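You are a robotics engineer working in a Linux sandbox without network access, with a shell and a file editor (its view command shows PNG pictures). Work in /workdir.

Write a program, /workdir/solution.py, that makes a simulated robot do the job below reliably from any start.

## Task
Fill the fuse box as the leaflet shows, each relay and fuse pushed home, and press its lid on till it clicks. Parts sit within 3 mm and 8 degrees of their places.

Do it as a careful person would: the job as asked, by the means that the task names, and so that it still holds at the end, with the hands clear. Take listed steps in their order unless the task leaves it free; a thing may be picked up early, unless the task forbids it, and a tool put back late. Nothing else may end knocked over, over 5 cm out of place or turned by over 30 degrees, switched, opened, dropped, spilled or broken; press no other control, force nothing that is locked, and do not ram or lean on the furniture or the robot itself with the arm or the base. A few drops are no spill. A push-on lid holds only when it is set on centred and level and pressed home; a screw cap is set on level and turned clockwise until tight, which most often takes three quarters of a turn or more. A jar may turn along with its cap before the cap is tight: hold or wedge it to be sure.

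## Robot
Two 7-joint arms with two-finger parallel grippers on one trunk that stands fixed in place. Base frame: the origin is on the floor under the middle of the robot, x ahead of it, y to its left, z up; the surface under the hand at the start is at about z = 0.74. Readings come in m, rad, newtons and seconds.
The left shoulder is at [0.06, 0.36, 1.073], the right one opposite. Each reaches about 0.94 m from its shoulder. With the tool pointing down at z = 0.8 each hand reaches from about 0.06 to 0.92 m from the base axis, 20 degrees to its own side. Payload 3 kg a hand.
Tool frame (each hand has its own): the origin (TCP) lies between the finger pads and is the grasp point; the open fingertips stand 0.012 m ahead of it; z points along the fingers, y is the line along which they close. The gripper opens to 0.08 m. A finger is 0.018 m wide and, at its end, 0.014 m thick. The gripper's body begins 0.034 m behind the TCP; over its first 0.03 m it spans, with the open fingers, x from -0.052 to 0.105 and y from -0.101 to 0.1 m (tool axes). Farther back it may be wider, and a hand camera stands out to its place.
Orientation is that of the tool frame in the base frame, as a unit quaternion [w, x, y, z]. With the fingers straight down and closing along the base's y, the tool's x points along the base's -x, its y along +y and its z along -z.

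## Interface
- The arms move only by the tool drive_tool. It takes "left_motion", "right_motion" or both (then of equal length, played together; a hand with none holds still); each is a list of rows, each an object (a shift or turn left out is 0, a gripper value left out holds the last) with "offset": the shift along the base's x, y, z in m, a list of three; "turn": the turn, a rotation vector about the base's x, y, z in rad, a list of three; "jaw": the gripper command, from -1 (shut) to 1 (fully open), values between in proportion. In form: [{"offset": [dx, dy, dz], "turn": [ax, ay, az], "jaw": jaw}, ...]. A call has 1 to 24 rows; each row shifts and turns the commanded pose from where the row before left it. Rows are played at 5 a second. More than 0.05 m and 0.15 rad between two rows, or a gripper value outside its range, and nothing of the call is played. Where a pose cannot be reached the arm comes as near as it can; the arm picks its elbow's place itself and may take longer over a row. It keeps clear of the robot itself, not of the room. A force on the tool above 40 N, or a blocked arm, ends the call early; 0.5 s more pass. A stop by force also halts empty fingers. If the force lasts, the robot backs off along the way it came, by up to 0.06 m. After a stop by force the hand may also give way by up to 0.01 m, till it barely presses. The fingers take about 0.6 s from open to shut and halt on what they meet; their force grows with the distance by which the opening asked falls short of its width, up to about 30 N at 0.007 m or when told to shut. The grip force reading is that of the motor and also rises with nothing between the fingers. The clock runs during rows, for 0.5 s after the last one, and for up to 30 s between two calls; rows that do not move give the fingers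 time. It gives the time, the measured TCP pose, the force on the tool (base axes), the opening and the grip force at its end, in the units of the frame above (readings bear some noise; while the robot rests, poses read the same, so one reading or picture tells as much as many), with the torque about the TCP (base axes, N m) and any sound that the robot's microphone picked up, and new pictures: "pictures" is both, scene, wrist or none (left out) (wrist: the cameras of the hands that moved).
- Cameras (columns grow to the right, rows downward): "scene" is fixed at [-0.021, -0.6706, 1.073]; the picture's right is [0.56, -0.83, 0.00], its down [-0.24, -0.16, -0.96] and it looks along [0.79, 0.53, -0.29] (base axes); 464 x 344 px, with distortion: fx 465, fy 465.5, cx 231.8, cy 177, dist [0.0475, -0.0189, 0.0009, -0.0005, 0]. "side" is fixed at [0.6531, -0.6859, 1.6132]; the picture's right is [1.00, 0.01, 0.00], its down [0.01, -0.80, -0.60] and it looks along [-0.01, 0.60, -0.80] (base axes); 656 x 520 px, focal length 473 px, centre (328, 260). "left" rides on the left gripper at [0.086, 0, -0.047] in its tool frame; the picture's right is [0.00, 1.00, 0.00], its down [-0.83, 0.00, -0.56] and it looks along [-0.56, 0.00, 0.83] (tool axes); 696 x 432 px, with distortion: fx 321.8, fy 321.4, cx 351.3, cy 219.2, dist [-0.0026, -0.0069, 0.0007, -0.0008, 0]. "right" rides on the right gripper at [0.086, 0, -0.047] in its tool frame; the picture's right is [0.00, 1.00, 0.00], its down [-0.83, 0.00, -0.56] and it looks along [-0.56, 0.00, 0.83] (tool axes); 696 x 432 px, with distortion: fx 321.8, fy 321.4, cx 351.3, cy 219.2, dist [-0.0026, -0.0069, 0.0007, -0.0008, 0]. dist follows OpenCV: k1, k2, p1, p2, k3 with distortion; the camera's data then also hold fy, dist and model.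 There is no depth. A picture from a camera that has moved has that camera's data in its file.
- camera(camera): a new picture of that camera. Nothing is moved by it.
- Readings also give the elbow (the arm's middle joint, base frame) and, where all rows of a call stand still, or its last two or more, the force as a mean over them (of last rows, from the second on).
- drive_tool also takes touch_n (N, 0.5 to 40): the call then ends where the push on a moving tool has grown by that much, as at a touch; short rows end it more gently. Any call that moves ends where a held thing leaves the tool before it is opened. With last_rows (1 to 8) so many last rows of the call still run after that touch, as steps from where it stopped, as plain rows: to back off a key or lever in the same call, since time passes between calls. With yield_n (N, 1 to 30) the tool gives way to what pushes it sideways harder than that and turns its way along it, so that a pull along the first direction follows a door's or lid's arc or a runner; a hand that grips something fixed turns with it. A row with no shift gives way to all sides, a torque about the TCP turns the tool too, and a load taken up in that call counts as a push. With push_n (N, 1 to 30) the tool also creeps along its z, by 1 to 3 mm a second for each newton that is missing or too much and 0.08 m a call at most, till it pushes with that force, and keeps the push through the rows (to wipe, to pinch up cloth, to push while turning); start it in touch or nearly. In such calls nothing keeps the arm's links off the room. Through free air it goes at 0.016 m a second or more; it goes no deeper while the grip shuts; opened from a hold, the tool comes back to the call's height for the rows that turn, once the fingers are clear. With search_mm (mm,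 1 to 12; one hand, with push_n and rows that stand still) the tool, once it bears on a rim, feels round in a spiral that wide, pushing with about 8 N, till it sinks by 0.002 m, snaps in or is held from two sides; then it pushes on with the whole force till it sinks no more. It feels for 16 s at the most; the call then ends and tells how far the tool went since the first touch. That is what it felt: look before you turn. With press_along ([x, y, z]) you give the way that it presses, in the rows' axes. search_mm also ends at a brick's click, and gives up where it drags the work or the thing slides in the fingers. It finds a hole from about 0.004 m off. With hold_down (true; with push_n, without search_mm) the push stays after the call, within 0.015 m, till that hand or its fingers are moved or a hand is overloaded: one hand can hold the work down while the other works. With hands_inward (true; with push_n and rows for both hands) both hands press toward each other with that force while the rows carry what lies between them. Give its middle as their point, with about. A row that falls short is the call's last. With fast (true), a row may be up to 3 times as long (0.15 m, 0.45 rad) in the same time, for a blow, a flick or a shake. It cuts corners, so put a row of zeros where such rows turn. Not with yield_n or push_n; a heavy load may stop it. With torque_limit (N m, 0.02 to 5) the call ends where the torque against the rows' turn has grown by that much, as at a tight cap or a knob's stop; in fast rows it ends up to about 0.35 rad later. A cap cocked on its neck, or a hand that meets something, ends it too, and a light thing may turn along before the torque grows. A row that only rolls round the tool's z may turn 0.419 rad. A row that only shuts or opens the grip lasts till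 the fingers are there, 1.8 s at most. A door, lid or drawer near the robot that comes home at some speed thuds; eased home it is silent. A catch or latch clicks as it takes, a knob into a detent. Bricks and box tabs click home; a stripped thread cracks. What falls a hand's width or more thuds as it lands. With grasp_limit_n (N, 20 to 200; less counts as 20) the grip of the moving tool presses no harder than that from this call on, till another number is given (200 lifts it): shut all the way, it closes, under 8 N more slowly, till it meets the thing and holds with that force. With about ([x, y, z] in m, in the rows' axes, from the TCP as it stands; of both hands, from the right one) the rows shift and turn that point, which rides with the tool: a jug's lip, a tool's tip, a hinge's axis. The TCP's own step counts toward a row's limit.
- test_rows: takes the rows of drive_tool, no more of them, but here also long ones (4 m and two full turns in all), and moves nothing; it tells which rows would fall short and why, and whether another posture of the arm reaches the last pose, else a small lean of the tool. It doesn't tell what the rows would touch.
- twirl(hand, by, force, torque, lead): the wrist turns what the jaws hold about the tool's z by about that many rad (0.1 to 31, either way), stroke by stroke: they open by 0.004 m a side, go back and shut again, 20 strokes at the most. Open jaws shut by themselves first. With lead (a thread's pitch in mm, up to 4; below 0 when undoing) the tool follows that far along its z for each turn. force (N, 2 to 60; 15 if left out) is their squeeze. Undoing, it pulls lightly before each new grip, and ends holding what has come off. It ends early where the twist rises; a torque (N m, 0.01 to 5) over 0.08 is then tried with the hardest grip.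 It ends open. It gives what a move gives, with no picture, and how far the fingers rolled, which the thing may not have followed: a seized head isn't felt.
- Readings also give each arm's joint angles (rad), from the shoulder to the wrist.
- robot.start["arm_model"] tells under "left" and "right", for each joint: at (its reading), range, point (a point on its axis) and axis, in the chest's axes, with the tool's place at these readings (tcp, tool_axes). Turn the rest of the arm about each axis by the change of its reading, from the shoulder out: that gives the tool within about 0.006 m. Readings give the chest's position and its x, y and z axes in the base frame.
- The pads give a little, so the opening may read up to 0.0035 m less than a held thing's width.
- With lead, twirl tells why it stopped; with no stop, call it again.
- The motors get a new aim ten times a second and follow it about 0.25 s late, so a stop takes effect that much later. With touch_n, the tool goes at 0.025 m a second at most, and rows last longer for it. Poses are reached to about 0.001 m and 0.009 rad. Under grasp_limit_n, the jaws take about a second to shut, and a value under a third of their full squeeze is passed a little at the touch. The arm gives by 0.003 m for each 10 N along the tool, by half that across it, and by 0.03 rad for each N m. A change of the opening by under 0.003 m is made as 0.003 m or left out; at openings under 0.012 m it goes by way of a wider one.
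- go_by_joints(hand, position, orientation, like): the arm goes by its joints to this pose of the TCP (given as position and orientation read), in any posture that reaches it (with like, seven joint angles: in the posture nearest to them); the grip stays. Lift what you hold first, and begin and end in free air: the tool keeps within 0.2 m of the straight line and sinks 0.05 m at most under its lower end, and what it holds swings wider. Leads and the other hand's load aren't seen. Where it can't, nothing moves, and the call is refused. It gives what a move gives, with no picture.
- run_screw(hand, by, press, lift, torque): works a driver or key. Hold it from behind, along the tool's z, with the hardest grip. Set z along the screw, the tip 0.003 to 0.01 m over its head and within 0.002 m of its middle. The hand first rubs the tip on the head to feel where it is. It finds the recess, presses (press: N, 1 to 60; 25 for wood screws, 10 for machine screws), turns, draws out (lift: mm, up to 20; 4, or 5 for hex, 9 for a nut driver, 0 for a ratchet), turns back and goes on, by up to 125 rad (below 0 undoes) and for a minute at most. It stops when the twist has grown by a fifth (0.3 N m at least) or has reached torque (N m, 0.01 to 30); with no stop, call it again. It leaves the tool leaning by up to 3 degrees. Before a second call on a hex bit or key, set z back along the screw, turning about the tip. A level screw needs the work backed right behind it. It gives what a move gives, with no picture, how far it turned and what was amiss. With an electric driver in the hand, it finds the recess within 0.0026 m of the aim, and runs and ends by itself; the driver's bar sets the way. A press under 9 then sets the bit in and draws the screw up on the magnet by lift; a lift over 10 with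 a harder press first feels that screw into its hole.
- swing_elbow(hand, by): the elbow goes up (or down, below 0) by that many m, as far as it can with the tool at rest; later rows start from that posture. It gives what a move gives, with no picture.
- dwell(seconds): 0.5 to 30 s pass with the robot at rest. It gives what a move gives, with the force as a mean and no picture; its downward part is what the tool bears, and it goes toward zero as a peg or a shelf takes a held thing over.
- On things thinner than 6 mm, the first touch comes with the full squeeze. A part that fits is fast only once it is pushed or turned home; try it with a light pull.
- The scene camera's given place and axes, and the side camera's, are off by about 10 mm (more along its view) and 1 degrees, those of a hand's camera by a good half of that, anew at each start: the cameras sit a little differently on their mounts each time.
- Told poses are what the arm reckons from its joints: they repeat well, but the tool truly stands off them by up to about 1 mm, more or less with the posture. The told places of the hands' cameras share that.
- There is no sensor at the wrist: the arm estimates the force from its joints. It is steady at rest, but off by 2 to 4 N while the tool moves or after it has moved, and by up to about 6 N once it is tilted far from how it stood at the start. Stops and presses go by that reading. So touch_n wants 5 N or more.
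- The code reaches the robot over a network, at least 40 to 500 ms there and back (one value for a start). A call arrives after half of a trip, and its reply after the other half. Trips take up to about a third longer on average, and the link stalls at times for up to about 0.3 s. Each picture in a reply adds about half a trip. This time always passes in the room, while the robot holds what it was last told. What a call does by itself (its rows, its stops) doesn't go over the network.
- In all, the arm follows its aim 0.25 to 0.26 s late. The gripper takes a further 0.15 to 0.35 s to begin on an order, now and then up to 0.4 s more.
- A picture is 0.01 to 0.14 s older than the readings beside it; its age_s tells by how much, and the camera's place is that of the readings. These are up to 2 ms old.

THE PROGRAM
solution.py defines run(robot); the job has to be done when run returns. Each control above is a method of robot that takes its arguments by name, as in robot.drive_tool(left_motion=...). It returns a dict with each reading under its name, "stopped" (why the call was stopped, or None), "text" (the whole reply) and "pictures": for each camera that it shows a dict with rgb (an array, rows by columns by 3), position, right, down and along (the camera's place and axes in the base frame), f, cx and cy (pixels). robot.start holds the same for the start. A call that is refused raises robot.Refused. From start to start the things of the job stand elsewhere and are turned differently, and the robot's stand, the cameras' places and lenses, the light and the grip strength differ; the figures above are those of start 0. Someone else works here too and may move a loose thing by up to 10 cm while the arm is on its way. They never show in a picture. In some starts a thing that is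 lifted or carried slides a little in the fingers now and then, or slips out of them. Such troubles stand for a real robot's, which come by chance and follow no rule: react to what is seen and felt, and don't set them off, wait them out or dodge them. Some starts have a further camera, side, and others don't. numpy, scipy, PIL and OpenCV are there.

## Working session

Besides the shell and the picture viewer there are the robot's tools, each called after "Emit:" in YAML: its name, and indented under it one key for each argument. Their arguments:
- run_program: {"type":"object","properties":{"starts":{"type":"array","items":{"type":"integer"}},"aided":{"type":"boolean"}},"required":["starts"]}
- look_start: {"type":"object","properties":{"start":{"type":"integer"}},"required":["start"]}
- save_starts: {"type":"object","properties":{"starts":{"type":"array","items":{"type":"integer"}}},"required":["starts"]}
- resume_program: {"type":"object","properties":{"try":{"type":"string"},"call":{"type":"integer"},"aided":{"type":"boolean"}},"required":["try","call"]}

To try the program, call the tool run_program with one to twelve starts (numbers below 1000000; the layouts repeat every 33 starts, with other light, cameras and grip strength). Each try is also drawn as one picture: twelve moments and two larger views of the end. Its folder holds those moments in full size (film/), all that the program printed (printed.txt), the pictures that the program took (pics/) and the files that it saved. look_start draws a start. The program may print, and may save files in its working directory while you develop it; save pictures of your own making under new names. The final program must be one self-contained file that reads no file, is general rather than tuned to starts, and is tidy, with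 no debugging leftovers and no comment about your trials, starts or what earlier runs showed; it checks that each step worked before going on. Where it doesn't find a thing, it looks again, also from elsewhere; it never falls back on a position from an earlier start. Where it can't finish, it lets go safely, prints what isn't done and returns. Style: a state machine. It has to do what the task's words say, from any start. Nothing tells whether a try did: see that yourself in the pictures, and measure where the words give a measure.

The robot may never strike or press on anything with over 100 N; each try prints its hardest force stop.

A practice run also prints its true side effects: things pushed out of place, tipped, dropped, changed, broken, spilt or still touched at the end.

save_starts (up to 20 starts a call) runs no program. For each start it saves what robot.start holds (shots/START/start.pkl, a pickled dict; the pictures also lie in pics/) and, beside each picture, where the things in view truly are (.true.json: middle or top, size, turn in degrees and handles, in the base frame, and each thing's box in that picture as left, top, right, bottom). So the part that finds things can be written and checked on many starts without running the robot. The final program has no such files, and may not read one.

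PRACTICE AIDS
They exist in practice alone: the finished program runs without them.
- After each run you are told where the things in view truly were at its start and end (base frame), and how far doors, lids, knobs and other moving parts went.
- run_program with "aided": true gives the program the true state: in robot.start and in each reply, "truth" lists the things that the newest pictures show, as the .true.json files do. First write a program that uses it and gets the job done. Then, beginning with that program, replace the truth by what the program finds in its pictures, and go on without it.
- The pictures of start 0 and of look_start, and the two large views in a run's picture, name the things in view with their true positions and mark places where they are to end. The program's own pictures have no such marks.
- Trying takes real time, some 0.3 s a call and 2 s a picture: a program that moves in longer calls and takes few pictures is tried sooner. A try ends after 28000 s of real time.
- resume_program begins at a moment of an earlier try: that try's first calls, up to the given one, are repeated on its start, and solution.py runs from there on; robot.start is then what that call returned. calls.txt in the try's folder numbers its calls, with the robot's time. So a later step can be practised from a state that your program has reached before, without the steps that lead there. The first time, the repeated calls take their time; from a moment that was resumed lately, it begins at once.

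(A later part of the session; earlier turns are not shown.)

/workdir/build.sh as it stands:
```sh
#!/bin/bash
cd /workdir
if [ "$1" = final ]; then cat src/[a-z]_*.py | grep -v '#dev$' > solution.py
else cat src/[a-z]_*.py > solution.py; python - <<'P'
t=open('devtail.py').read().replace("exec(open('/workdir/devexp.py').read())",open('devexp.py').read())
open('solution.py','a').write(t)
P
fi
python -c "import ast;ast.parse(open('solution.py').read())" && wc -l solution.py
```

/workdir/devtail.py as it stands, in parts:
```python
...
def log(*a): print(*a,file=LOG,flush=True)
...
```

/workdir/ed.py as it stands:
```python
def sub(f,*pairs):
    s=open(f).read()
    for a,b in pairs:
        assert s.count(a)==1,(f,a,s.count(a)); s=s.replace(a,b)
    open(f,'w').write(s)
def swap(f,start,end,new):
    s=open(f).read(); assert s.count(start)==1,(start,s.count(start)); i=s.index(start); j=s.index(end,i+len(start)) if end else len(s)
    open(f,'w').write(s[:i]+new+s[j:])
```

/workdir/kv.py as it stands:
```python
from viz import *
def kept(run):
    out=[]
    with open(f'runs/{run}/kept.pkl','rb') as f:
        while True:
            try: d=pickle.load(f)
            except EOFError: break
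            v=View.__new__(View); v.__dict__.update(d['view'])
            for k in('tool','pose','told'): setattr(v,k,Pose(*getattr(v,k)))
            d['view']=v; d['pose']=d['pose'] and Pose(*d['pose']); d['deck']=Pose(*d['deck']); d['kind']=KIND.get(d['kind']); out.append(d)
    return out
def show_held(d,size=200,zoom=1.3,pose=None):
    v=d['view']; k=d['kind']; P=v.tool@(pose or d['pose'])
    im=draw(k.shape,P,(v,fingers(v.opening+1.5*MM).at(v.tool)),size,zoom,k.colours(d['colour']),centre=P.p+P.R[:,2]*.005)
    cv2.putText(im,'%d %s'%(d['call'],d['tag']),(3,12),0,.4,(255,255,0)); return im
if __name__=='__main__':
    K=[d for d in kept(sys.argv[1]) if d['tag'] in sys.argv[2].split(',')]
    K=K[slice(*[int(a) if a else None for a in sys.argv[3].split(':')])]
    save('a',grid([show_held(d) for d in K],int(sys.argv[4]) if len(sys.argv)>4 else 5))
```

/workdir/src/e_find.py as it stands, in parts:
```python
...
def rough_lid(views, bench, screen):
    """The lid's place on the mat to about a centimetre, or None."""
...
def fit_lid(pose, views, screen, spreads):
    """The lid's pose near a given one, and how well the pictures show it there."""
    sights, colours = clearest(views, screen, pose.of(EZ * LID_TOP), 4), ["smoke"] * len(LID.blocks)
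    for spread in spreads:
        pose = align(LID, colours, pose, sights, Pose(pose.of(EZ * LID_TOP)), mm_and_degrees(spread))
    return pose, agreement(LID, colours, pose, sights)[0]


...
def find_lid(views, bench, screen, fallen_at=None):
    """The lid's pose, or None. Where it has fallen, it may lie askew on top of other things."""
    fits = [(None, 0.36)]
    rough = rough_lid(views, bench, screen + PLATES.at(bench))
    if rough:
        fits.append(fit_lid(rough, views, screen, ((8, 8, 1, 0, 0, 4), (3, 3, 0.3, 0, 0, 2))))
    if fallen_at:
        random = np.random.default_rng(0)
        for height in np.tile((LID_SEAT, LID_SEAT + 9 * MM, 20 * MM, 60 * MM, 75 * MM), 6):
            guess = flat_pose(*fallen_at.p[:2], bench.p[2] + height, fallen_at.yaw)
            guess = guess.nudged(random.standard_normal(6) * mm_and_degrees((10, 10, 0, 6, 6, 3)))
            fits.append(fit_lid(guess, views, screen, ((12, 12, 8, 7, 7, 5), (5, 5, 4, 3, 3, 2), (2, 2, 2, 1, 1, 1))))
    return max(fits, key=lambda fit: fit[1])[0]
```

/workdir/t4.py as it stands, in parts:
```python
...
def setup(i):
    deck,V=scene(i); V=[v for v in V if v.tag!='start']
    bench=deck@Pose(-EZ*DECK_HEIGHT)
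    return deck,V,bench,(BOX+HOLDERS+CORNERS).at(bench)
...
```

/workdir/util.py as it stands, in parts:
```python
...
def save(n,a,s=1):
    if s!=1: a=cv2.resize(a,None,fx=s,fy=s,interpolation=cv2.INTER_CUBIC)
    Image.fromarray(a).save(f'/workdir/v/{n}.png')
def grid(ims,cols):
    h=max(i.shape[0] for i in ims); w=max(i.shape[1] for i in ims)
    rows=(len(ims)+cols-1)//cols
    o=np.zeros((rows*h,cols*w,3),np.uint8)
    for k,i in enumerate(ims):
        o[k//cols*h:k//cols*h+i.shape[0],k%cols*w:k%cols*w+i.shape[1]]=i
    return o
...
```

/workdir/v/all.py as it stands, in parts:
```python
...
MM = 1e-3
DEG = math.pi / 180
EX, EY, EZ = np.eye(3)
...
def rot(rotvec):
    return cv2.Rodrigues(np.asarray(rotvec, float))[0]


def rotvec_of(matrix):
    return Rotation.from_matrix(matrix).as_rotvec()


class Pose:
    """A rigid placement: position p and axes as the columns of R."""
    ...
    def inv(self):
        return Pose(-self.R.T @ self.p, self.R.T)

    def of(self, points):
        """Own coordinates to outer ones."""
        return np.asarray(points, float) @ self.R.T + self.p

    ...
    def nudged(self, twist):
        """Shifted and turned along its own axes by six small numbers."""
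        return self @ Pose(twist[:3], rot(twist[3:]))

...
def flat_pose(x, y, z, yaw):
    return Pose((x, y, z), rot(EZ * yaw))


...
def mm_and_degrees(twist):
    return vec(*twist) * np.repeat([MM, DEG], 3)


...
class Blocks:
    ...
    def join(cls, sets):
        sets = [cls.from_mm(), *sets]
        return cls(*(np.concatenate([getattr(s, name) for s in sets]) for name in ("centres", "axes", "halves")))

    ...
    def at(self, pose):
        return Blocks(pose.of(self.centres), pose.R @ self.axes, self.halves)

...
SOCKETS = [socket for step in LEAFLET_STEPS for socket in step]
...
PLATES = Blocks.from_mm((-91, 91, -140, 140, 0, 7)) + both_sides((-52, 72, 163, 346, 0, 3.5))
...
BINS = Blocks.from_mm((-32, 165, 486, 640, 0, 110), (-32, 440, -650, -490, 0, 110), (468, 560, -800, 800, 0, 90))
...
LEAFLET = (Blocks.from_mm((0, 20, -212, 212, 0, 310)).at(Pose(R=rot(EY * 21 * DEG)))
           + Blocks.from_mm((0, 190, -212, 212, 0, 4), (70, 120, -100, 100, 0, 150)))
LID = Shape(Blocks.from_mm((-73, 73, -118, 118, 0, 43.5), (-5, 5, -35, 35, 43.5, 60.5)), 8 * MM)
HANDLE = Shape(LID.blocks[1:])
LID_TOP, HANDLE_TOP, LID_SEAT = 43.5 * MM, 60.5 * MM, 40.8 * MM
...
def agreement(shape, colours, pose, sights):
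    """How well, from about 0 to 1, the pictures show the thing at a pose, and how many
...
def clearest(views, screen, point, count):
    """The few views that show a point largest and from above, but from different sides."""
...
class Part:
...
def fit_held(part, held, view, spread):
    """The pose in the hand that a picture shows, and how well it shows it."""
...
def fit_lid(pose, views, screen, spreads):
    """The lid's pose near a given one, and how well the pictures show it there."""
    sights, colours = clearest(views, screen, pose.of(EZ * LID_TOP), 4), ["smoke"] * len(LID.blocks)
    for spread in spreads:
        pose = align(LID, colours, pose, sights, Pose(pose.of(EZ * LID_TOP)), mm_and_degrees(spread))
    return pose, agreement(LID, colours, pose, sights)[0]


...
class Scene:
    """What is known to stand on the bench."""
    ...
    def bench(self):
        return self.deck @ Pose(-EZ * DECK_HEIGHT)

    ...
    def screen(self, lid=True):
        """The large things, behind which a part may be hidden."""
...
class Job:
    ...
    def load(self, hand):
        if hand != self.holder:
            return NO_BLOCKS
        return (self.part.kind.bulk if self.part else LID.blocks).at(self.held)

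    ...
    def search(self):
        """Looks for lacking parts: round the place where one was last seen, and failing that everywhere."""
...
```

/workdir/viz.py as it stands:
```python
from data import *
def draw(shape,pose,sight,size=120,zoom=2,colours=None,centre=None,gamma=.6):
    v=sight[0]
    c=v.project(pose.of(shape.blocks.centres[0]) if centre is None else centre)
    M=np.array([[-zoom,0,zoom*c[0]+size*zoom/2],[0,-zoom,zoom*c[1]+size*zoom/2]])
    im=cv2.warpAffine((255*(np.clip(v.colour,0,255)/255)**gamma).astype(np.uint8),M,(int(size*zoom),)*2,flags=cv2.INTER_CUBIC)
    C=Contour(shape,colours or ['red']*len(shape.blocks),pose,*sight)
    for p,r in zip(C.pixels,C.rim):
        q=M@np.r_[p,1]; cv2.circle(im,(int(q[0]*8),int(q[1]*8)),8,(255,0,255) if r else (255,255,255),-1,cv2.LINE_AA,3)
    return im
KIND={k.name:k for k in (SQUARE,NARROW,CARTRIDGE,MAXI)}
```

```bash
cd /workdir && export OMP_NUM_THREADS=1 OPENBLAS_NUM_THREADS=1 && ls shots | tr '\n' ' '; python - <<'E'
import json,glob
for f in glob.glob('shots/7/pics/*.true.json')[:1]+glob.glob('shots/7/*.true.json')[:1]:
    d=json.load(open(f)); print(f)
    for t in (d if isinstance(d,list) else d.get('things',d)):
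        if 'lid' in str(t).lower() or 'box' in str(t.get('name','')).lower(): print(t)
E
cat > t37.py <<'E'
import re,os,numpy as np
for run in sorted(os.listdir('runs')):
    if run<'017' or not os.path.exists(f'runs/{run}/log.txt'): continue
    L=open(f'runs/{run}/log.txt').read()
    i=L.rfind('== SET_LID'); j=L.rfind('== TAKE_LID')
    if i<0: continue
    near=re.findall(r'lid near (\S+) \[(.*?)\] (\S+)',L[j:i])
    seg=L[i:].split('\n'); out=[]
    k=[n for n,l in enumerate(seg) if l.startswith('LID ')]
    if not k: continue
    rows=[l for l in seg[:k[0]] if l.startswith('      #')]
    P=[np.array(re.search(r'\[(.*?)\] F \[(.*?)\] w(\S+)',l).group(1).split(),float) for l in rows]
    F=[np.array(re.search(r'\[(.*?)\] F \[(.*?)\] w(\S+)',l).group(2).split(),float) for l in rows]
    w=re.search(r' w(\S+)',rows[0]).group(1)
    n=[int(l.split()[2]) for l in rows]
    t=[m for m in range(2,len(rows)) if n[m]in(7,8)][-1]
    end=np.array(re.search(r'\[(.*)\]',seg[k[0]]).group(1).split(),float); home=P[-1]-end
    print(run[:3],run[9:].ljust(3),'w',w,'touch',(P[t]-home).round(1),'dF',(F[t]-F[t-1]).round(1),'T' if 'stopped' in rows[t] else '-','end',end,'near',near[-1][1] if near else '', 'q7',rows[t].split('q ')[1].split(']')[0].split(',')[-1])
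E
python t37.py | sort -k4,4n | tail -70
```

```text
0 1 10 11 12 13 14 15 16 17 18 19 2 20 21 22 23 24 25 26 27 28 29 3 30 31 32 4 5 6 7 8 9 shots/7/pics/000_side.true.json
018 1   w 11.6 touch [-0.1 -0.3  0.2] dF [-0.3 -0.7  3.9] - end [-0.2 -0.2 -1.2] near 2.4 -1.7 0.075 q7  -1.2
022 44  w 11.6 touch [0.4 0.8 1.3] dF [-0.6  2.5  3.8] - end [-0.4  0.8 -0.5] near  q7  -1.1
022 56  w 11.6 touch [-0.8  0.5  4.1] dF [1.1 3.9 0.1] T end [-0.6  1.2  2.3] near  q7  -0.5
017 23  w 11.7 touch [ 0.   0.4 -0.1] dF [-0.1 -0.5  1.5] - end [-0.2  0.9 -1.8] near 1.234 -0.418 -0.039 q7  -1.1
018 3   w 11.7 touch [-0.1 -0.4  0.1] dF [-2.4 -2.5  1.4] - end [ 0.1 -0.3 -1.2] near 1.7 -0.460 -0.087 q7  -1.5
018 31  w 11.7 touch [-0.4  0.5 -0.2] dF [-1.3  0.9  0.1] - end [-0.8  1.1 -2.3] near -0.993 0.665 -0.138 q7  -0.9
019 3   w 11.7 touch [ 0.  -0.3 -0.1] dF [0.5 0.9 0.3] - end [ 0.2 -0.2 -1.3] near 2.0 -2.0 -0.080 q7  -1.3
020 6   w 11.7 touch [-0.3 -0.3  6.1] dF [-0.6 -0.1  1. ] T end [-0.3  0.2  4.9] near 0.276 0.727 -0.126 q7  -0.7
021 40  w 11.7 touch [-0.5 -0.2  0.3] dF [-0.2 -2.2  0.4] - end [-0.  -0.5 -2. ] near 0.232 1.485 -0.018 q7  -0.6
022 62  w 11.7 touch [-1.1  0.7 -0.1] dF [-1.6  1.   1.5] T end [-1.1  1.  -1.4] near -0.766 1.296 -0.218 q7  -0.8
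023 100 w 11.7 touch [ 0.5 -0.1 -0.1] dF [-0.3 -0.8  0.4] - end [-0.3 -0.3 -2.5] near 1.356 -2.4 -0.071 q7  -1.0
023 108 w 11.7 touch [-0.   0.1  1.4] dF [-3.5  0.6  5.2] - end [-0.2  0.2  0.2] near 0.882 1.376 0.117 q7  -1.0
017 10  w 11.8 touch [ 0.6 -0.4  0. ] dF [-0.6 -2.3  0.7] - end [ 0.2 -0.8 -1.8] near 4.2 1.133 0.074 q7  -1.2
017 19  w 11.8 touch [-0.7  0.  -0.2] dF [-0.4 -0.3  3. ] - end [-0.8 -0.5 -1.4] near 1.8 -0.738 -0.089 q7  -0.9
017 20  w 11.8 touch [ 0.3  0.3 -0. ] dF [-2.1  1.   3.1] T end [ 0.   0.4 -1.7] near 0.540 1.073 -0.148 q7  -0.5
017 22  w 11.8 touch [ 0.7 -0.9  0.5] dF [ 1.1 -1.4  2.9] - end [-0.2 -1.2 -1.4] near 0.473 2.8 -0.087 q7  -1.3
017 24  w 11.8 touch [ 0.4 -0.7 -0.1] dF [-1.9 -0.9  4. ] - end [ 0.4 -0.7 -1.5] near 0.923 2.4 -0.085 q7  -1.2
017 27  w 11.8 touch [ 0.3 -0.2  0.3] dF [-0.5  1.   3.2] - end [ 0.3 -1.  -0.9] near 0.556 1.010 -0.133 q7  -0.8
018 25  w 11.8 touch [0.5 0.  0.2] dF [-1.2 -0.4  0.1] - end [ 0.9  0.6 -2.3] near 0.040 1.371 -0.115 q7  -0.7
018 30  w 11.8 touch [-0.2 -0.5  0.1] dF [-1.7 -0.9  1. ] - end [-0.2 -0.8 -1.3] near 0.709 1.7 -0.102 q7  -0.5
019 13  w 11.8 touch [-0.4  0.2 -0.3] dF [-1.5  0.   3.5] - end [-0.6  0.3 -1.7] near 2.4 -0.178 -0.099 q7  -0.9
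019 19  w 11.8 touch [-0.4  0.  -0.3] dF [-1.1  0.8 -0.9] - end [-0.6  0.3 -1.6] near 1.9 -1.130 -0.067 q7  -0.9
019 30  w 11.8 touch [ 0.   0.2 -0.2] dF [0.2 0.6 1.8] - end [-0.1  0.3 -1.7] near 1.258 0.778 -0.064 q7  -0.5
020 22  w 11.8 touch [ 0.1 -0.1  0.2] dF [-2.1 -0.4  1.6] - end [-0.2 -0.1 -1.9] near 2.5 1.6 -0.205 q7  -1.2
020 27  w 11.8 touch [ 0.3 -0.3  1.2] dF [-2.1  0.6  2.8] T end [ 0.1 -0.1 -0.1] near 0.590 1.123 -0.153 q7  -0.9
022 33  w 11.8 touch [0.2 0.1 1.3] dF [1.3 1.4 4.9] - end [ 0.5  0.2 -0.5] near  q7  -1.1
022 38  w 11.8 touch [ 0.2 -0.1  0.9] dF [-0.6  0.7  5.3] - end [-0.6 -0.6 -0.3] near 1.7 -0.202 0.020 q7  -0.8
023 102 w 11.8 touch [-0.5 -0.3  0.4] dF [-0.5  0.5  2. ] - end [-1.4 -0.6 -1. ] near 1.9 -0.246 -0.013 q7  -1.3
023 103 w 11.8 touch [-0.3 -0.2 -0.1] dF [ 1.1 -2.5  3.2] - end [ 0.3  0.4 -1.3] near 0.121 -0.444 -0.155 q7  -0.8
023 104 w 11.8 touch [ 0.4 -0.9 -0.3] dF [-2.5 -2.1  1.8] - end [-0.3 -1.  -2.1] near 2.2 -0.817 0.001 q7  -0.8
023 105 w 11.8 touch [-0.2  0.1  1.1] dF [-2.2 -2.4  6.3] - end [ 0.4  0.8 -0.1] near 0.729 1.113 -0.149 q7  -0.7
023 106 w 11.8 touch [0.2 0.3 0. ] dF [ 1.1 -1.8 -0.3] - end [-0.1 -0.4 -1.2] near 0.587 1.8 -0.148 q7  -0.6
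023 107 w 11.8 touch [ 0.4 -0.   0. ] dF [0.2 1.5 0.9] - end [ 0.3 -0.4 -1.4] near 2.7 -2.2 -0.019 q7  -0.9
017 0   w 11.9 touch [0.5 0.1 0.9] dF [-1.6 -2.2  3.5] - end [-0.1 -0.2 -0.9] near 3.0 0.025 -0.035 q7  -1.3
017 29  w 11.9 touch [0.1 0.4 2.9] dF [1.3 0.6 1.7] T end [0.  0.3 1.7] near -0.639 0.854 -0.195 q7  -0.8
021 53  w 11.9 touch [-0.2  0.1  0.6] dF [2.9 3.7 1.5] - end [-0.2  1.1 -1.4] near -0.387 -1.092 -0.165 q7  -0.8
023 109 w 12.0 touch [ 0.  -0.5 -0.2] dF [-0.8 -2.3  4.2] - end [-0.4 -1.1 -2.3] near 2.4 0.389 -0.035 q7  -1.3
017 21  w 69.6 touch [ 0.2 -0.3  4.7] dF [0.8 0.  2.6] T end [-0.2 -0.7  3.6] near 1.143 0.381 -0.003 q7  0.1
022 50  w 69.6 touch [-0.6  0.4  1.9] dF [-0.3  2.6  2.8] - end [-0.2  1.1  0.5] near 1.6 -0.089 -0.176 q7  0.6
023 101 w 69.6 touch [ 0.4 -0.2  1.1] dF [-0.7 -0.8  3.9] - end [ 0.4 -0.3 -0.6] near 2.2 1.8 -0.020 q7  0.8
017 26  w 69.7 touch [-0.3 -0.3  0.1] dF [-2.2 -0.7  2.5] - end [-0.2 -0.3 -3.9] near 2.9 -0.317 0.108 q7  0.8
018 32  w 69.7 touch [-0.6  0.3 -0.6] dF [-1.   2.9  1.1] - end [-0.1  0.8 -2. ] near 0.383 -1.328 -0.007 q7  0.6
021 61  w 69.7 touch [-0.3  0.2  0.1] dF [ 0.2 -0.3  2.7] - end [-0.2  0.2 -1.2] near 1.7 -0.426 -0.145 q7  1.1
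023 110 w 69.7 touch [-0.1  0.5  7. ] dF [2.8 1.2 0.5] T end [-0.1  0.5  7. ] near  q7  0.7
021 47  w 69.8 touch [-0.3 -0.1  0.7] dF [-1.7 -0.8 -0.3] T end [-0.1  0.2 -0.8] near 1.7 0.006 -0.289 q7  1.1
```

```bash
cd /workdir && export OMP_NUM_THREADS=1 OPENBLAS_NUM_THREADS=1 && cat > t38.py <<'E'
from kv import *
import time
CASES=[('023_start110',903,(585.7,-99.8),None),('023_start110',916,(585.7,-99.8),None),('023_start101',None,(633.6,-50),None),('022_start33',None,(635,-49),None),('022_start44',None,(499,-268),None),('022_start56',None,(498,-118),None)]
def sets(run):
    K=[d for d in kept(run) if d['tag']=='lid']; G={}
    for d in K: G.setdefault(d['call'],[]).append(d)
    return {c:g for c,g in G.items() if len(g)>=3}
def scene_of(d):
    s=Scene(d['deck'])
    for so in SOCKETS: s.seated[so]=Part(so.kind,so.colour,s.deck@so.place,1)
    return s
if __name__=='__main__':
  for run,call,xy,_ in CASES:
    G=sets(run)
    if call is None: call=[c for c,g in G.items() if g[0]['pose'] and np.linalg.norm(g[0]['pose'].p[:2]-np.array(xy)*MM)<.06][0]
    g=G[call]; views=[d['view'] for d in g]; s=scene_of(g[0]); bench,screen=s.bench,s.screen(lid=False)
    yaw=s.deck.yaw if run[:3]=='023' else g[0]['pose'].yaw
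    fallen=flat_pose(xy[0]*MM,xy[1]*MM,.8,yaw)
    fits=[]; random=np.random.default_rng(0); t=time.time()
    for height in np.tile((LID_SEAT, LID_SEAT + 9 * MM, 20 * MM, 60 * MM, 75 * MM), 6):
        guess = flat_pose(*fallen.p[:2], bench.p[2] + height, fallen.yaw)
        guess = guess.nudged(random.standard_normal(6) * mm_and_degrees((10, 10, 0, 6, 6, 3)))
        fits.append(fit_lid(guess, views, screen, ((12, 12, 8, 7, 7, 5), (5, 5, 4, 3, 3, 2), (2, 2, 2, 1, 1, 1)))+('r',))
    fits.append(fit_lid(bench@flat_pose(0,0,LID_SEAT,0),views,screen,((2,2,2,1,1,1),))+('seat',))
    print(run,call,'%.1fs'%(time.time()-t))
    fits.sort(key=lambda f:-f[1])
    for n,(P,sc,tag) in enumerate(fits):
        if n<4 or tag=='seat':
            sights=clearest(views,screen,P.of(EZ*LID_TOP),4); Q=bench.inv()@P
            print('   ',tag,'%.2f'%sc,'handle %.2f'%agreement(HANDLE,['dark'],P,sights)[0],(Q.p/MM).round(1),(rotvec_of(Q.R)/DEG).round(1))
E
python t38.py
```

```text
023_start110 903 6.4s
    r 0.60 handle 0.10 [-8.3 20.2  6.3] [  8. -30.  -3.]
    seat 0.50 handle 0.89 [ 0.1 -0.1 41.8] [0.1 0.2 0.1]
    r 0.50 handle 0.89 [ 0.1 -0.1 41.8] [0.1 0.2 0.1]
    r 0.50 handle 0.89 [ 0.1 -0.1 41.8] [0.1 0.2 0.1]
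023_start110 916 6.0s
    r 0.59 handle 0.23 [-8.9 22.4  0.2] [  4.6 -25.2  -1.4]
    r 0.52 handle 0.87 [ 0.1  0.7 41. ] [ 0.6 -0.  -0.1]
    r 0.52 handle 0.86 [ 0.1  0.7 41. ] [ 0.6  0.1 -0.1]
    r 0.52 handle 0.87 [ 0.2  0.7 40.8] [ 0.6 -0.1 -0.1]
    seat 0.52 handle 0.87 [ 0.2  0.7 40.8] [ 0.6 -0.2 -0.1]
023_start101 819 7.6s
    r 0.65 handle 0.23 [ 7.7 -0.7  3.8] [ 1.7 25.2  1. ]
    r 0.58 handle 0.20 [ 7.4  9.9 -1.1] [ 9.9 19.8  6.5]
    r 0.53 handle 0.14 [-8.9 -0.9 12.2] [  3.1 -34.7  -1.1]
    r 0.52 handle 0.35 [-19.9   0.7  27.6] [-12.3   1.9   0.1]
    seat 0.32 handle 0.24 [-8.2  1.6 37.1] [-0.1  1.7 -0. ]
022_start33 1229 7.3s
    r 0.60 handle 0.86 [-7.2  8.1 48.7] [ -6.1 -10.6   0.3]
    r 0.60 handle 0.86 [-7.2  8.1 48.7] [ -6.1 -10.5   0.3]
    r 0.60 handle 0.86 [-7.2  8.1 48.7] [ -6.2 -10.6   0.3]
    r 0.60 handle 0.86 [-7.2  8.1 48.7] [ -6.1 -10.6   0.3]
    seat 0.33 handle 0.21 [-4.3  4.5 37.1] [-0.7 -0.7  0.7]
022_start44 1464 6.2s
    r 0.55 handle 0.93 [ -40.1 -164.2   46.3] [ 13.7  -6.4 -15.8]
    r 0.55 handle 0.93 [ -40.1 -164.2   46.3] [ 13.6  -6.5 -15.8]
    r 0.55 handle 0.93 [ -40.1 -164.2   46.3] [ 13.6  -6.5 -15.8]
    r 0.55 handle 0.93 [ -40.1 -164.2   46.3] [ 13.6  -6.5 -15.8]
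    seat 0.23 handle 0.35 [-5.  -6.8 44.5] [-1.2  2.2 -0.2]
022_start56 1339 5.9s
    r 0.54 handle 0.94 [ -86.9 -141.6   36.3] [ 16.5  -6.5 -43.3]
    r 0.54 handle 0.94 [ -86.9 -141.7   36.2] [ 16.3  -6.6 -43.3]
    r 0.54 handle 0.94 [ -86.9 -141.7   36.2] [ 16.3  -6.6 -43.4]
    r 0.54 handle 0.94 [ -86.9 -141.7   36.1] [ 16.3  -6.6 -43.3]
    seat 0.23 handle 0.30 [-7.7 -3.3 37.7] [ 0.8 -0.9 -1. ]
```

```bash
cd /workdir && export OMP_NUM_THREADS=1 OPENBLAS_NUM_THREADS=1 && cat t4.py | head -40; cat data.py | head -40; cat > t39.py <<'E'
from t38 import *
out=[]
for run in sorted(os.listdir('runs')):
    if run<'020' or not os.path.exists(f'runs/{run}/kept.pkl') or run=='023_start110': continue
    for c,g in sets(run).items():
        P=g[0]['pose']
        if P is None: continue
        s=scene_of(g[0]); sights=clearest([d['view'] for d in g],s.screen(lid=False),P.of(EZ*LID_TOP),4)
        out.append('%s:%.2f/%.2f'%(run[9:],agreement(LID,['smoke']*2,P,sights)[0],agreement(HANDLE,['dark'],P,sights)[0]))
print(' '.join(out))
E
python t39.py
```

```text
from viz import *
import time
def setup(i):
    deck,V=scene(i); V=[v for v in V if v.tag!='start']
    bench=deck@Pose(-EZ*DECK_HEIGHT)
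    return deck,V,bench,(BOX+HOLDERS+CORNERS).at(bench)
def one(i):
    deck,V,bench,screen=setup(i); t0=time.time()
    a,b,c,d=pickle.load(open('big.pkl','rb'))[i]; screen+=LEAFLET.at(Pose(a,b))+LID.blocks.at(Pose(c,d)).grown(6*MM)+BINS.at(bench)
    P=find_parts(V,bench,screen,(-.34,.44),(-.6,.6),SOCKETS,[]); msg=[]; E=[]
    for t in truth(i):
        k=KIND[t['name']]; c=np.array(t['centre'])
        ctr=lambda p:p.pose.of(EZ*(p.kind.size[2]-p.kind.contact_mm*MM)/2)
        p=min(P,key=lambda p:np.linalg.norm(ctr(p)-c)); e=np.linalg.norm(ctr(p)-c)/MM
        tilt=math.acos(p.pose.R[2,2])/DEG; yaw=wrap(math.atan2(p.pose.R[1,2],p.pose.R[0,2])/DEG-t['yaw'],90 if k is not CARTRIDGE else 180)
        E.append(e)
        if e>3.5 or p.kind is not k or abs(tilt-t['tilt'])>7 or (abs(yaw)>7 and k is not CARTRIDGE and t['tilt']==90): msg.append('%s e%.0f %s/%s t%.0f/%d y%.0f s%.2f'%(k.name[:3],e,p.kind.name[:3],p.colour,tilt,t['tilt'],yaw,p.score))
    rest=[]
    if msg or len(P)<18 or min(p.score for p in P)<.66: print(i,len(P),'min %.2f next %.2f med %.1f %.0fs'%(min(p.score for p in P),max(rest+[0]),np.median(E),time.time()-t0),'; '.join(msg),flush=True)
    return [(p.kind.name,p.colour,p.pose.p,p.pose.R,p.score) for p in P]
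if __name__=='__main__':
  from multiprocessing import Pool
  cv2.setNumThreads(1)
  I=[int(a) for a in sys.argv[1:]] or range(33)
  R=dict(zip(I,Pool(2).map(one,I,1)))
  if len(R)==33: pickle.dump(R,open('parts.pkl','wb'))
from cal_all import *
CAL=pickle.load(open('/workdir/cal.pkl','rb'))
def scene(i):
    c={h:[Pose(*x) for x in CAL[i][h]] for h in HANDS}
    mid=(c['left'][2].p+c['right'][2].p)/2
    deck=flat_pose(*mid,(c['left'][2].yaw+c['right'][2].yaw)/2)
    V=views(RUN[i])
    for v in V:
        tm,m,d=c[v.hand]; v.tool=(v.told@tm.inv()).moved(mid-d.p); v.pose=v.tool@m
    return deck,V
TOP=np.array([[0,-1,0],[-1,0,0],[0,0,-1.]])
def rectv(v,F,ur,vr,res,g=.01,gamma=.7):
    a,b=np.meshgrid(np.arange(*ur,res),np.arange(*vr,res))
    px=v.project(F.of(np.stack([a,b,0*a],-1)))
    im=sample(v.rgb,px)*v.inside(px)[...,None]; im=(255*(im/255.)**gamma).astype(np.uint8)
    if g:
      for k in np.arange(np.ceil(ur[0]/g),ur[1]/g):
        c=min(int(round((k*g-ur[0])/res)),im.shape[1]-1); im[::6,c]=(255,0,0); cv2.putText(im,str(int(round(k*g*1e3))),(c+1,12),0,.35,(255,255,0))
      for k in np.arange(np.ceil(vr[0]/g),vr[1]/g):
        c=min(int(round((k*g-vr[0])/res)),im.shape[0]-1); im[c,::6]=(255,0,0); cv2.putText(im,str(int(round(k*g*1e3))),(1,c-1),0,.35,(255,255,0))
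    return im
def tri(pairs):
    A=np.zeros((3,3));b=np.zeros(3)
    for v,p in pairs:
        r=unit(v.rays(vec(*p))); M=np.eye(3)-np.outer(r,r); A+=M; b+=M@v.pose.p
    return np.linalg.solve(A,b)
def unup(p): return (695-p[0],431-p[1])
22:0.63/0.88 22:0.67/0.89 27:0.71/0.87 6:0.76/0.91 6:0.78/0.91 40:0.69/0.85 40:0.66/0.86 47:0.73/0.87 53:0.74/0.85 61:0.66/0.91 33:0.64/0.89 33:0.72/0.90 33:0.61/0.85 38:0.70/0.82 44:0.69/0.91 44:0.55/0.93 44:0.59/0.91 50:0.69/0.93 56:0.71/0.94 56:0.54/0.94 62:0.76/0.92 100:0.58/0.79 100:0.67/0.88 100:0.64/0.90 101:0.64/0.81 101:0.65/0.23 101:0.44/0.80 102:0.70/0.81 103:0.71/0.86 104:0.74/0.90 105:0.76/0.87 106:0.69/0.93 107:0.63/0.77 107:0.64/0.78 108:0.60/0.85 108:0.62/0.88 109:0.60/0.87 109:0.68/0.91
```

```bash
cd /workdir && export OMP_NUM_THREADS=1 OPENBLAS_NUM_THREADS=1 && cp -r src src_bak23 && python - <<'E'
from ed import *
sub('src/e_find.py',
('''    """The lid's pose near a given one, and how well the pictures show it there."""''',
 '''    """The lid's pose near a given one, and how well the pictures show its outline and its handle there."""'''),
('''    return pose, agreement(LID, colours, pose, sights)[0]
''','''    return pose, (agreement(LID, colours, pose, sights)[0] + agreement(HANDLE, ["dark"], pose, sights)[0]) / 2
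'''),
('fits = [(None, 0.36)]','fits = [(None, 0.48)]'))
E
./build.sh; cat > t40.py <<'E'
from t4 import *
def f(i):
    deck,V,bench,screen=setup(i); a,b,c,d=pickle.load(open('big.pkl','rb'))[i]; screen+=LEAFLET.at(Pose(a,b))+BINS.at(bench)
    r=rough_lid(V,bench,screen+PLATES.at(bench)); P,s=fit_lid(r,V,screen,((8, 8, 1, 0, 0, 4), (3, 3, 0.3, 0, 0, 2)))
    sights=clearest(V,screen,P.of(EZ*LID_TOP),4)
    return '%d:%.2f(%.2f)'%(i,s,agreement(HANDLE,['dark'],P,sights)[0])
from multiprocessing import Pool
cv2.setNumThreads(1)
print(' '.join(Pool(2).map(f,range(33),1)))
E
python t40.py; python kv.py 023_start111 held,offer 0:0 2>/dev/null; grep -n "held\|offer\|take \|^IN \|MISS\|PRESS\|INT\|FOUND\|SLID" runs/023_start111/log.txt | grep -v '#' | cut -c1-170 | sed -n 22,75p
```

```text
2237 solution.py
0:0.71(0.86) 1:0.68(0.75) 2:0.67(0.75) 3:0.74(0.86) 4:0.64(0.72) 5:0.65(0.73) 6:0.69(0.81) 7:0.72(0.85) 8:0.75(0.82) 9:0.73(0.91) 10:0.72(0.81) 11:0.68(0.81) 12:0.70(0.79) 13:0.74(0.84) 14:0.68(0.81) 15:0.64(0.74) 16:0.71(0.80) 17:0.63(0.75) 18:0.72(0.81) 19:0.74(0.84) 20:0.73(0.83) 21:0.73(0.89) 22:0.70(0.82) 23:0.70(0.86) 24:0.76(0.88) 25:0.68(0.78) 26:0.68(0.84) 27:0.74(0.83) 28:0.71(0.83) 29:0.74(0.83) 30:0.73(0.82) 31:0.68(0.80) 32:0.77(0.89)
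286:FOUND 238 False [('black', 'squ', 0.71, [389, -65, 754], [1.0, 0.0, 0.0])]
304:held 0.60 [0.824 0.033 -0.410] [-0.000 -1.215 0.000] 0.0275
307:offer score 0.56
308:offered [-1.238 0.147 -0.511] [-0.208 0.008 -0.015]
312:take [0.296 0.007 -0.351] False
321:held 0.56 [-0.645 0.553 0.301] [-0.000 -0.478 0.000] 0.0271
326:IN black square relay (socket at 44, -27 mm) right True [0.327 0.217 15.7] [0.727 0.417 0.331] [3.0 1.400 -0.100] 4.7
354:FOUND 289 False [('grey', 'squ', 0.75, [391, -175, 754], [1.0, 0.0, 0.0])]
370:held 0.73 [-2.8 -0.283 1.230] [0.000 -0.069 -0.000] 0.0275
372:INT HAND_OVER 300 slip
380:FOUND 308 False [('grey', 'squ', 0.85, [432, -170, 754], [1.0, 0.0, 0.0])]
405:FOUND 327 False [('grey', 'squ', 0.76, [390, -182, 754], [1.0, 0.0, 0.0])]
422:held 0.68 [-1.9 0.618 1.060] [0.000 0.468 -0.000] 0.0275
425:offer score 0.49
426:offered [-0.165 -0.442 0.380] [-0.058 0.004 0.155]
430:take [0.677 -0.294 0.603] False
439:held 0.64 [0.399 0.104 5.6] [-0.000 0.002 -0.000] 0.0271
443:IN grey square relay (socket at 44, -81 mm) left True [0.595 -0.116 15.6] [0.095 -0.616 0.803] [-0.400 -0.300 2.3] 4.3
460:held 0.72 [1.5 -0.191 -1.6] [-0.000 0.283 0.000] 0.0223
463:offer score 0.71
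464:offered [-0.136 2.0 0.301] [0.515 -0.497 -0.141]
467:take [-0.323 -0.027 0.445] False
476:held 0.76 [1.039 -0.042 -1.5] [0.000 0.128 0.000] 0.0223
480:IN blue narrow relay (socket at 0, 95 mm) right True [0.116 0.343 16.6] [0.016 0.843 0.279] [-0.200 1.300 0.700] 4.3
513:FOUND 406 False [('brown', 'nar', 0.84, [389, 29, 748], [0.0, 1.0, 0.0])]
530:held 0.66 [-3.1 -0.097 0.150] [-0.000 0.387 0.000] 0.0223
533:offer score 0.64
534:offered [-0.725 -0.277 -0.368] [-0.213 -0.468 0.096]
538:take [-0.019 -0.222 0.434] False
547:held 0.66 [-1.488 -0.212 3.0] [-0.000 0.012 0.000] 0.0221
552:IN brown narrow relay (socket at 0, 66 mm) right True [0.345 0.117 15.9] [0.145 0.817 0.483] [0.100 0.200 1.5] 4.1
580:FOUND 456 False [('blue', 'nar', 0.87, [414, 240, 748], [0.0, 1.0, 0.0])]
597:INT HAND_OVER 466 slip
605:FOUND 474 False [('blue', 'nar', 0.68, [419, 128, 753], [0.0, 0.0, -1.0])]
635:FOUND 498 False [('blue', 'nar', 0.9, [390, 110, 748], [0.0, 1.0, 0.0])]
655:held 0.63 [5.1 0.147 1.232] [0.000 -0.461 -0.000] 0.0221
658:offer score 0.40
659:offered [0.401 3.5 0.112] [0.176 0.146 -0.069]
662:take [-0.807 -0.767 0.136] False
670:held 0.38 [-0.002 -0.298 -3.5] [0.000 -0.143 -0.000] 0.0223
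682:IN blue narrow relay (socket at 0, 37 mm) left False [-0.126 -0.236 15.6] [1.6 4.1 0.484] [0.400 -3.3 3.3] 22.5
685:== PRESS_PART 1023.0 blue narrow relay (socket at 0, 37 mm)
705:PRESS False -7.4
716:FOUND 563 False [('blue', 'nar', 0.74, [585, -52, 811], [-0.1, -0.6, 0.8])]
753:FOUND 591 False [('blue', 'nar', 0.86, [393, -13, 748], [0.0, 1.0, 0.0])]
772:held 0.68 [0.070 0.006 -0.714] [0.000 1.259 -0.000] 0.0223
775:offer score 0.73
776:offered [-0.353 1.249 0.454] [0.594 -0.393 -0.073]
782:take [-0.128 -0.416 0.800] False
791:held 0.75 [0.270 -0.203 -1.035] [-0.000 -0.036 -0.000] 0.0223
797:IN blue narrow relay (socket at 0, 37 mm) right True [-0.301 -0.091 15.9] [0.099 -0.191 0.815] [0.300 1.100 2.3] 3.9
815:held 0.81 [-1.227 -0.012 1.089] [-0.000 -0.218 -0.000] 0.0131
818:offer score 0.84
819:offered [1.154 0.218 0.082] [0.108 0.122 0.080]
```

```bash
cd /workdir && export OMP_NUM_THREADS=1 OPENBLAS_NUM_THREADS=1 && cat > t41.py <<'E'
from kv import *
K=[d for d in kept('023_start111') if d['tag'] in('held','offer') and (500<d['call']<530 or 595<d['call']<625)]
save('a',grid([show_held(d,260,1.6) for d in K],3))
E
python t41.py; sed -n 636,684p runs/023_start111/log.txt | cut -c1-150
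```

```text
== CHOOSE 953.6 blue narrow relay (socket at 0, 37 mm)
== APPROACH 953.6 blue narrow relay (socket at 0, 37 mm)
      #499 l 12 t957 [371.5 598.5 980.7] F [2.1 -0.900 1.6] w80.0 q [0.4, -0.7, -1.1, 2.6, -0.7, 1.0, -0.4]  
unwind left [-0.443, -0.347, -0.223, 2.691, -0.106, 0.791, -0.929] [-0.174 0.166 -0.507] None
      #500 r 16 t964 [388.4 99.2 814.7] F [0.100 1.100 -0.700] w35.1 q [1.0, 0.5, -0.0, 2.2, 0.0, 0.5, -0.5]  
seen 0.82 [-0.776 -0.784 0.0] [0.0 0.0 -0.885] [0.389 0.110 0.748]
== PICK 963.6 blue narrow relay (socket at 0, 37 mm)
grasp right True 0.0 0.023 0.035 [0.0 -0.0 0.0]
      #502 r 1 t965 [387.7 99.2 799.6] F [1.000 3.7 -0.700] w35.1 q [1.0, 0.5, -0.0, 2.2, 0.0, 0.5, -0.5]  
      #503 r 2 t966 [388.0 99.5 781.4] F [-0.100 2.3 0.0] w35.1 q [1.0, 0.6, -0.0, 2.1, 0.0, 0.5, -0.5]  
      #504 r 1 t967 [386.8 97.1 781.4] F [0.600 2.0 -1.300] w35.1 q [1.0, 0.5, -0.0, 2.1, 0.0, 0.4, -0.5]  
      #505 r 1 t968 [386.8 97.2 781.3] F [0.700 2.0 -1.100] w35.1 q [1.0, 0.5, -0.0, 2.1, 0.0, 0.4, -0.5]  
      #506 r 1 t969 [387.2 98.9 782.4] F [0.100 1.5 -1.300] w35.1 q [1.0, 0.5, -0.0, 2.1, 0.0, 0.5, -0.5]  
      #507 r 10 t971 [387.2 99.0 754.0] F [2.8 2.9 -1.200] w35.1 q [1.0, 0.6, -0.0, 2.1, 0.0, 0.4, -0.5]  
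descend [0.236 1.127 -0.506] None
      #508 r 1 t972 [387.2 99.0 754.0] F [3.0 2.9 -1.300] w22.3 q [1.0, 0.6, -0.0, 2.1, 0.0, 0.4, -0.5]  
      #509 r 4 t974 [386.9 98.0 814.4] F [-1.000 0.0 -1.5] w22.1 q [1.0, 0.5, -0.1, 2.2, 0.1, 0.5, -0.5]  
== HAND_OVER 974.0 blue narrow relay (socket at 0, 37 mm)
      #510 r 3 t975 [399.4 0.154 820.6] F [0.900 2.0 0.600] w22.1 q [0.8, 0.3, -0.0, 2.4, 0.0, 0.4, -0.8]  
held 0.63 [5.1 0.147 1.232] [0.000 -0.461 -0.000] 0.0221
      #512 r 7 t978 [460.9 -49.0 850.2] F [1.000 1.000 -2.2] w22.1 q [-0.3, 0.4, 0.9, 2.4, 1.4, 0.4, -2.5]  
      #513 l 15 t981 [459.4 -23.0 939.5] F [1.400 -1.6 0.400] w31.5 q [1.0, 0.1, -0.3, 2.4, 1.4, 0.6, -2.1]  
offer score 0.40
offered [0.401 3.5 0.112] [0.176 0.146 -0.069]
      #515 l 6 t983 [461.5 -12.6 871.6] F [2.0 -0.600 0.800] w31.5 q [1.0, 0.3, -0.3, 2.3, 1.6, 0.7, -2.3]  
      #516 l 6 t985 [460.3 -25.8 859.7] F [1.7 -0.300 0.300] w31.5 q [1.0, 0.3, -0.3, 2.3, 1.7, 0.7, -2.3]  
take [-0.807 -0.767 0.136] False
      #517 l 1 t986 [460.4 -25.8 859.8] F [0.800 -1.200 1.400] w22.3 q [1.0, 0.3, -0.3, 2.3, 1.7, 0.6, -2.3]  
      #518 r 1 t987 [460.7 -49.0 850.0] F [0.200 0.600 -0.100] w34.1 q [-0.3, 0.4, 0.9, 2.4, 1.4, 0.4, -2.5]  
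      #519 l 1 t988 [460.5 5.5 891.2] F [2.3 -1.300 0.200] w22.3 q [1.0, 0.2, -0.3, 2.4, 1.6, 0.7, -2.3]  
      #520 r 3 t990 [460.3 -169.4 900.1] F [1.000 2.5 -2.8] w34.1 q [-0.6, 0.0, 0.8, 2.6, 1.3, 0.8, -2.4]  
== INSERT 989.5 blue narrow relay (socket at 0, 37 mm)
      #521 r 12 t993 [370.9 -599.3 979.6] F [0.300 1.200 1.200] w34.1 q [-1.4, -0.5, 0.8, 2.7, 0.4, 0.9, -1.3]  
      #522 l 7 t995 [414.1 29.9 849.7] F [2.2 -0.700 1.000] w22.3 q [1.4, 0.3, -0.6, 2.4, 0.4, 0.5, -1.1]  
held 0.38 [-0.002 -0.298 -3.5] [0.000 -0.143 -0.000] 0.0223
      #524 l 6 t997 [584.4 -64.4 875.3] F [0.900 -0.900 0.400] w22.3 q [1.1, 0.7, -0.5, 1.7, 0.4, 0.9, -1.2]  
      #525 l 4 t998 [584.3 -63.9 835.8] F [2.0 -1.300 0.500] w22.3 q [1.1, 0.8, -0.5, 1.7, 0.5, 0.8, -1.2]  
      #526 l 5 t1012 [585.7 -59.5 821.2] F [0.0 -2.2 3.5] w22.3 q [1.1, 0.8, -0.5, 1.7, 0.4, 0.8, -1.2] stopped in row 5 (left hand): it sank and bear
      #527 l 2 t1014 [585.7 -59.6 821.0] F [-1.6 -1.400 9.0] w22.3 q [1.1, 0.8, -0.5, 1.6, 0.4, 0.8, -1.2]  
      #528 l 2 t1015 [585.7 -59.6 821.0] F [-2.9 -0.200 12.8] w22.3 q [1.1, 0.8, -0.5, 1.6, 0.4, 0.8, -1.2]  
      #529 l 2 t1016 [585.7 -59.6 821.0] F [-4.6 0.900 17.0] w22.3 q [1.1, 0.8, -0.5, 1.6, 0.4, 0.8, -1.2]  
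      #530 l 2 t1017 [585.8 -59.6 820.9] F [-6.9 2.5 22.6] w22.3 q [1.1, 0.8, -0.5, 1.6, 0.4, 0.8, -1.2]  
      #531 l 2 t1018 [585.8 -59.6 820.9] F [-8.4 3.8 26.7] w22.3 q [1.1, 0.8, -0.5, 1.6, 0.4, 0.8, -1.2]  
      #532 l 2 t1019 [585.9 -59.6 820.8] F [-9.9 4.8 30.7] w22.3 q [1.1, 0.8, -0.5, 1.6, 0.4, 0.8, -1.2]  
      #533 l 2 t1020 [586.1 -59.6 820.6] F [-12.2 6.5 36.2] w22.3 q [1.1, 0.8, -0.5, 1.6, 0.4, 0.8, -1.2]  
      #534 l 1 t1021 [586.0 -59.6 820.7] F [0.400 -3.3 3.3] w22.3 q [1.1, 0.8, -0.5, 1.6, 0.4, 0.8, -1.2]  
IN blue narrow relay (socket at 0, 37 mm) left False [-0.126 -0.236 15.6] [1.6 4.1 0.484] [0.400 -3.3 3.3] 22.5
      #535 l 1 t1022 [586.7 -59.6 820.4] F [0.800 -1.5 0.500] w27.3 q [1.1, 0.8, -0.5, 1.6, 0.4, 0.8, -1.2]  
      #536 l 2 t1023 [585.9 -59.9 880.7] F [0.900 -1.200 0.400] w27.3 q [1.1, 0.7, -0.5, 1.7, 0.4, 0.9, -1.1]  
```

View /workdir/v/a.png

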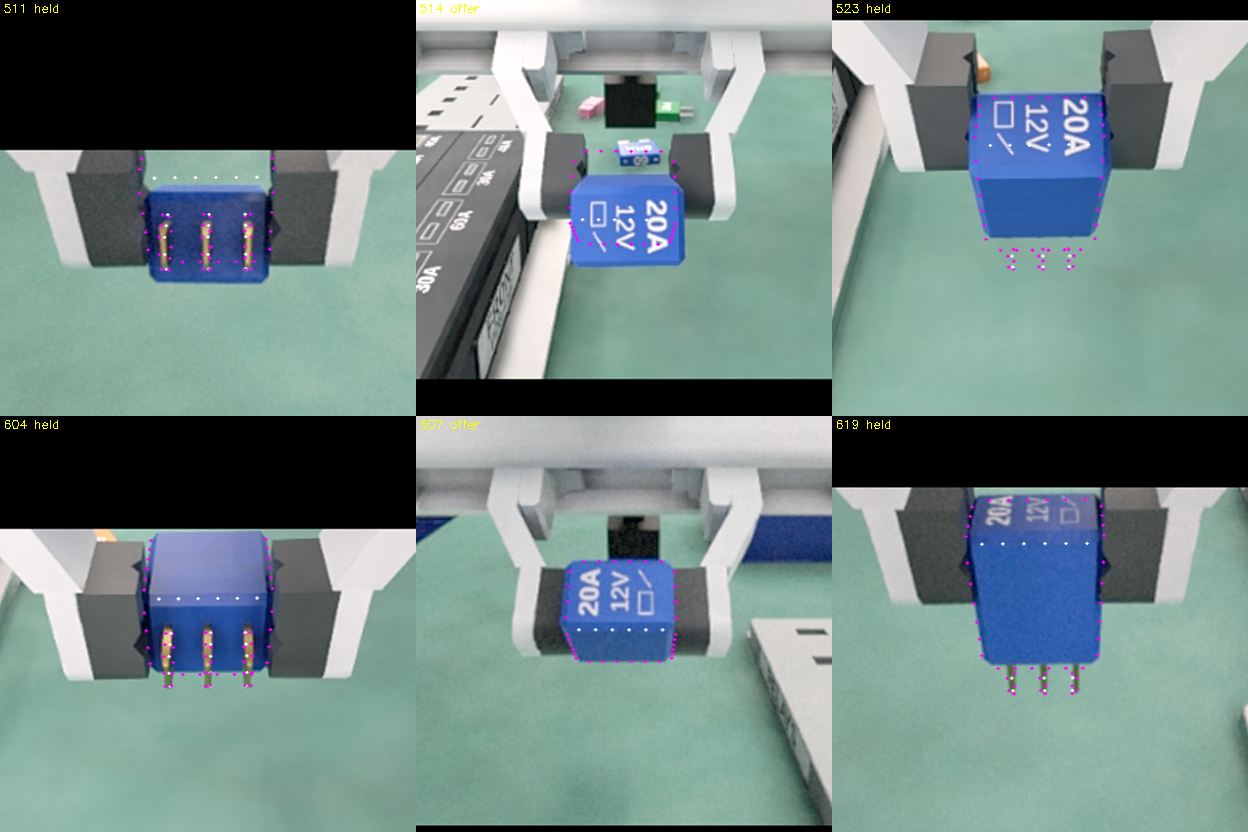

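```bash
cd /workdir && export OMP_NUM_THREADS=1 OPENBLAS_NUM_THREADS=1 && cat > t42.py <<'E'
from kv import *
from multiprocessing import Pool
import time
def one(run):
    out=[]
    for d in kept(run):
        if d['tag']!='held': continue
        part=Part(d['kind'],d['colour'],Pose(),1); held=d['pose']; v=d['view']; taker=held.R[2,2]<-.9
        sp=[(0.4, 0.3, 2.5, 0, 0.5, 0)] if taker else [(2, 0.3, 0.7, 0, 1, 0), (3, 0.5, 4, 0, 10, 0)]
        fits=[fit_held(part,held,v,s) for s in sp]
        piv=[fit_held(part,Pose(R=rot(EY*a*DEG))@held,v,(3,.4,3,0,8,0)) for a in(-40,-20,20,40)]
        pk=lambda f:(f[1],f[0].p,f[0].R)
        out.append(dict(run=run,call=d['call'],taker=taker,kind=d['kind'].name,colour=d['colour'],held=(held.p,held.R),fits=[pk(f) for f in fits],piv=[pk(f) for f in piv]))
    return out
if __name__=='__main__':
    cv2.setNumThreads(1); t=time.time()
    R=[r for r in sorted(os.listdir('runs')) if r>='019' and os.path.exists(f'runs/{r}/kept.pkl')]
    O=sum(Pool(2).map(one,R,1),[]); pickle.dump(O,open('piv.pkl','wb')); print(len(O),time.time()-t)
E
timeout 570 python t42.py
```

```text
1280 77.27191662788391
```

```bash
cd /workdir && export OMP_NUM_THREADS=1 OPENBLAS_NUM_THREADS=1 && cat > t43.py <<'E'
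from kv import *
O=pickle.load(open('piv.pkl','rb'))
for o in O:
    f=o['fits']; cur=f[-1] if f[-1][0]>f[0][0]+.12 else f[0]; b=max(o['piv'],key=lambda x:x[0])
    o['cur'],o['b']=cur,b; o['gain']=b[0]-cur[0]; o['ang']=rotvec_of(b[2]@o['held'][1].T)[1]/DEG
sel=[]
for tk in(False,True):
    S=[o for o in O if o['taker']==tk]; g=np.array([o['gain'] for o in S]); c=np.array([o['cur'][0] for o in S])
    print('taker',tk,len(S),'gain pct',np.percentile(g,[50,90,97,99,100]).round(2),'cur pct',np.percentile(c,[0,1,3,10,50]).round(2))
    S.sort(key=lambda o:-o['gain'])
    for o in S[:10]: print('  ',o['run'],o['call'],o['colour'],o['kind'][:3],'cur %.2f piv %.2f ang %.0f'%(o['cur'][0],o['b'][0],o['ang']))
    sel+=S[:8]
ims=[]
for o in sel:
    d=[d for d in kept(o['run']) if d['call']==o['call'] and d['tag']=='held'][0]
    ims+=[show_held(d,200,.95,Pose(*o['cur'][1:])),show_held(d,200,.95,Pose(*o['b'][1:]))]
save('a',grid(ims,8))
E
python t43.py
```

```text
taker False 661 gain pct [-0.    0.05  0.1   0.13  0.27] cur pct [0.19 0.52 0.54 0.59 0.7 ]
   023_start111 511 blue nar cur 0.63 piv 0.90 ang 23
   023_start103 468 green car cur 0.62 piv 0.81 ang 26
   019_start3 494 pink car cur 0.61 piv 0.78 ang 9
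   023_start103 598 green car cur 0.67 piv 0.84 ang 25
   019_start13 833 green car cur 0.68 piv 0.84 ang 28
   023_start104 675 green car cur 0.68 piv 0.82 ang 27
   019_start30 746 green car cur 0.73 piv 0.88 ang -15
   019_start3 263 blue nar cur 0.54 piv 0.66 ang 8
   023_start104 516 green car cur 0.68 piv 0.80 ang 25
   023_start107 514 green car cur 0.66 piv 0.77 ang 23
taker True 619 gain pct [0.02 0.07 0.11 0.14 0.26] cur pct [0.38 0.52 0.56 0.6  0.68]
   023_start111 523 blue nar cur 0.38 piv 0.64 ang -19
   022_start56 427 brown nar cur 0.53 piv 0.74 ang -1
   022_start50 214 black squ cur 0.54 piv 0.74 ang -3
   022_start33 252 black squ cur 0.61 piv 0.77 ang -3
   023_start111 121 black squ cur 0.55 piv 0.69 ang -3
   019_start20 338 black squ cur 0.63 piv 0.77 ang -2
   020_start20 71 black squ cur 0.54 piv 0.68 ang -3
   023_start110 86 black squ cur 0.59 piv 0.72 ang -2
   023_start100 127 black squ cur 0.63 piv 0.77 ang -3
   020_start7 127 black squ cur 0.65 piv 0.79 ang -3
```

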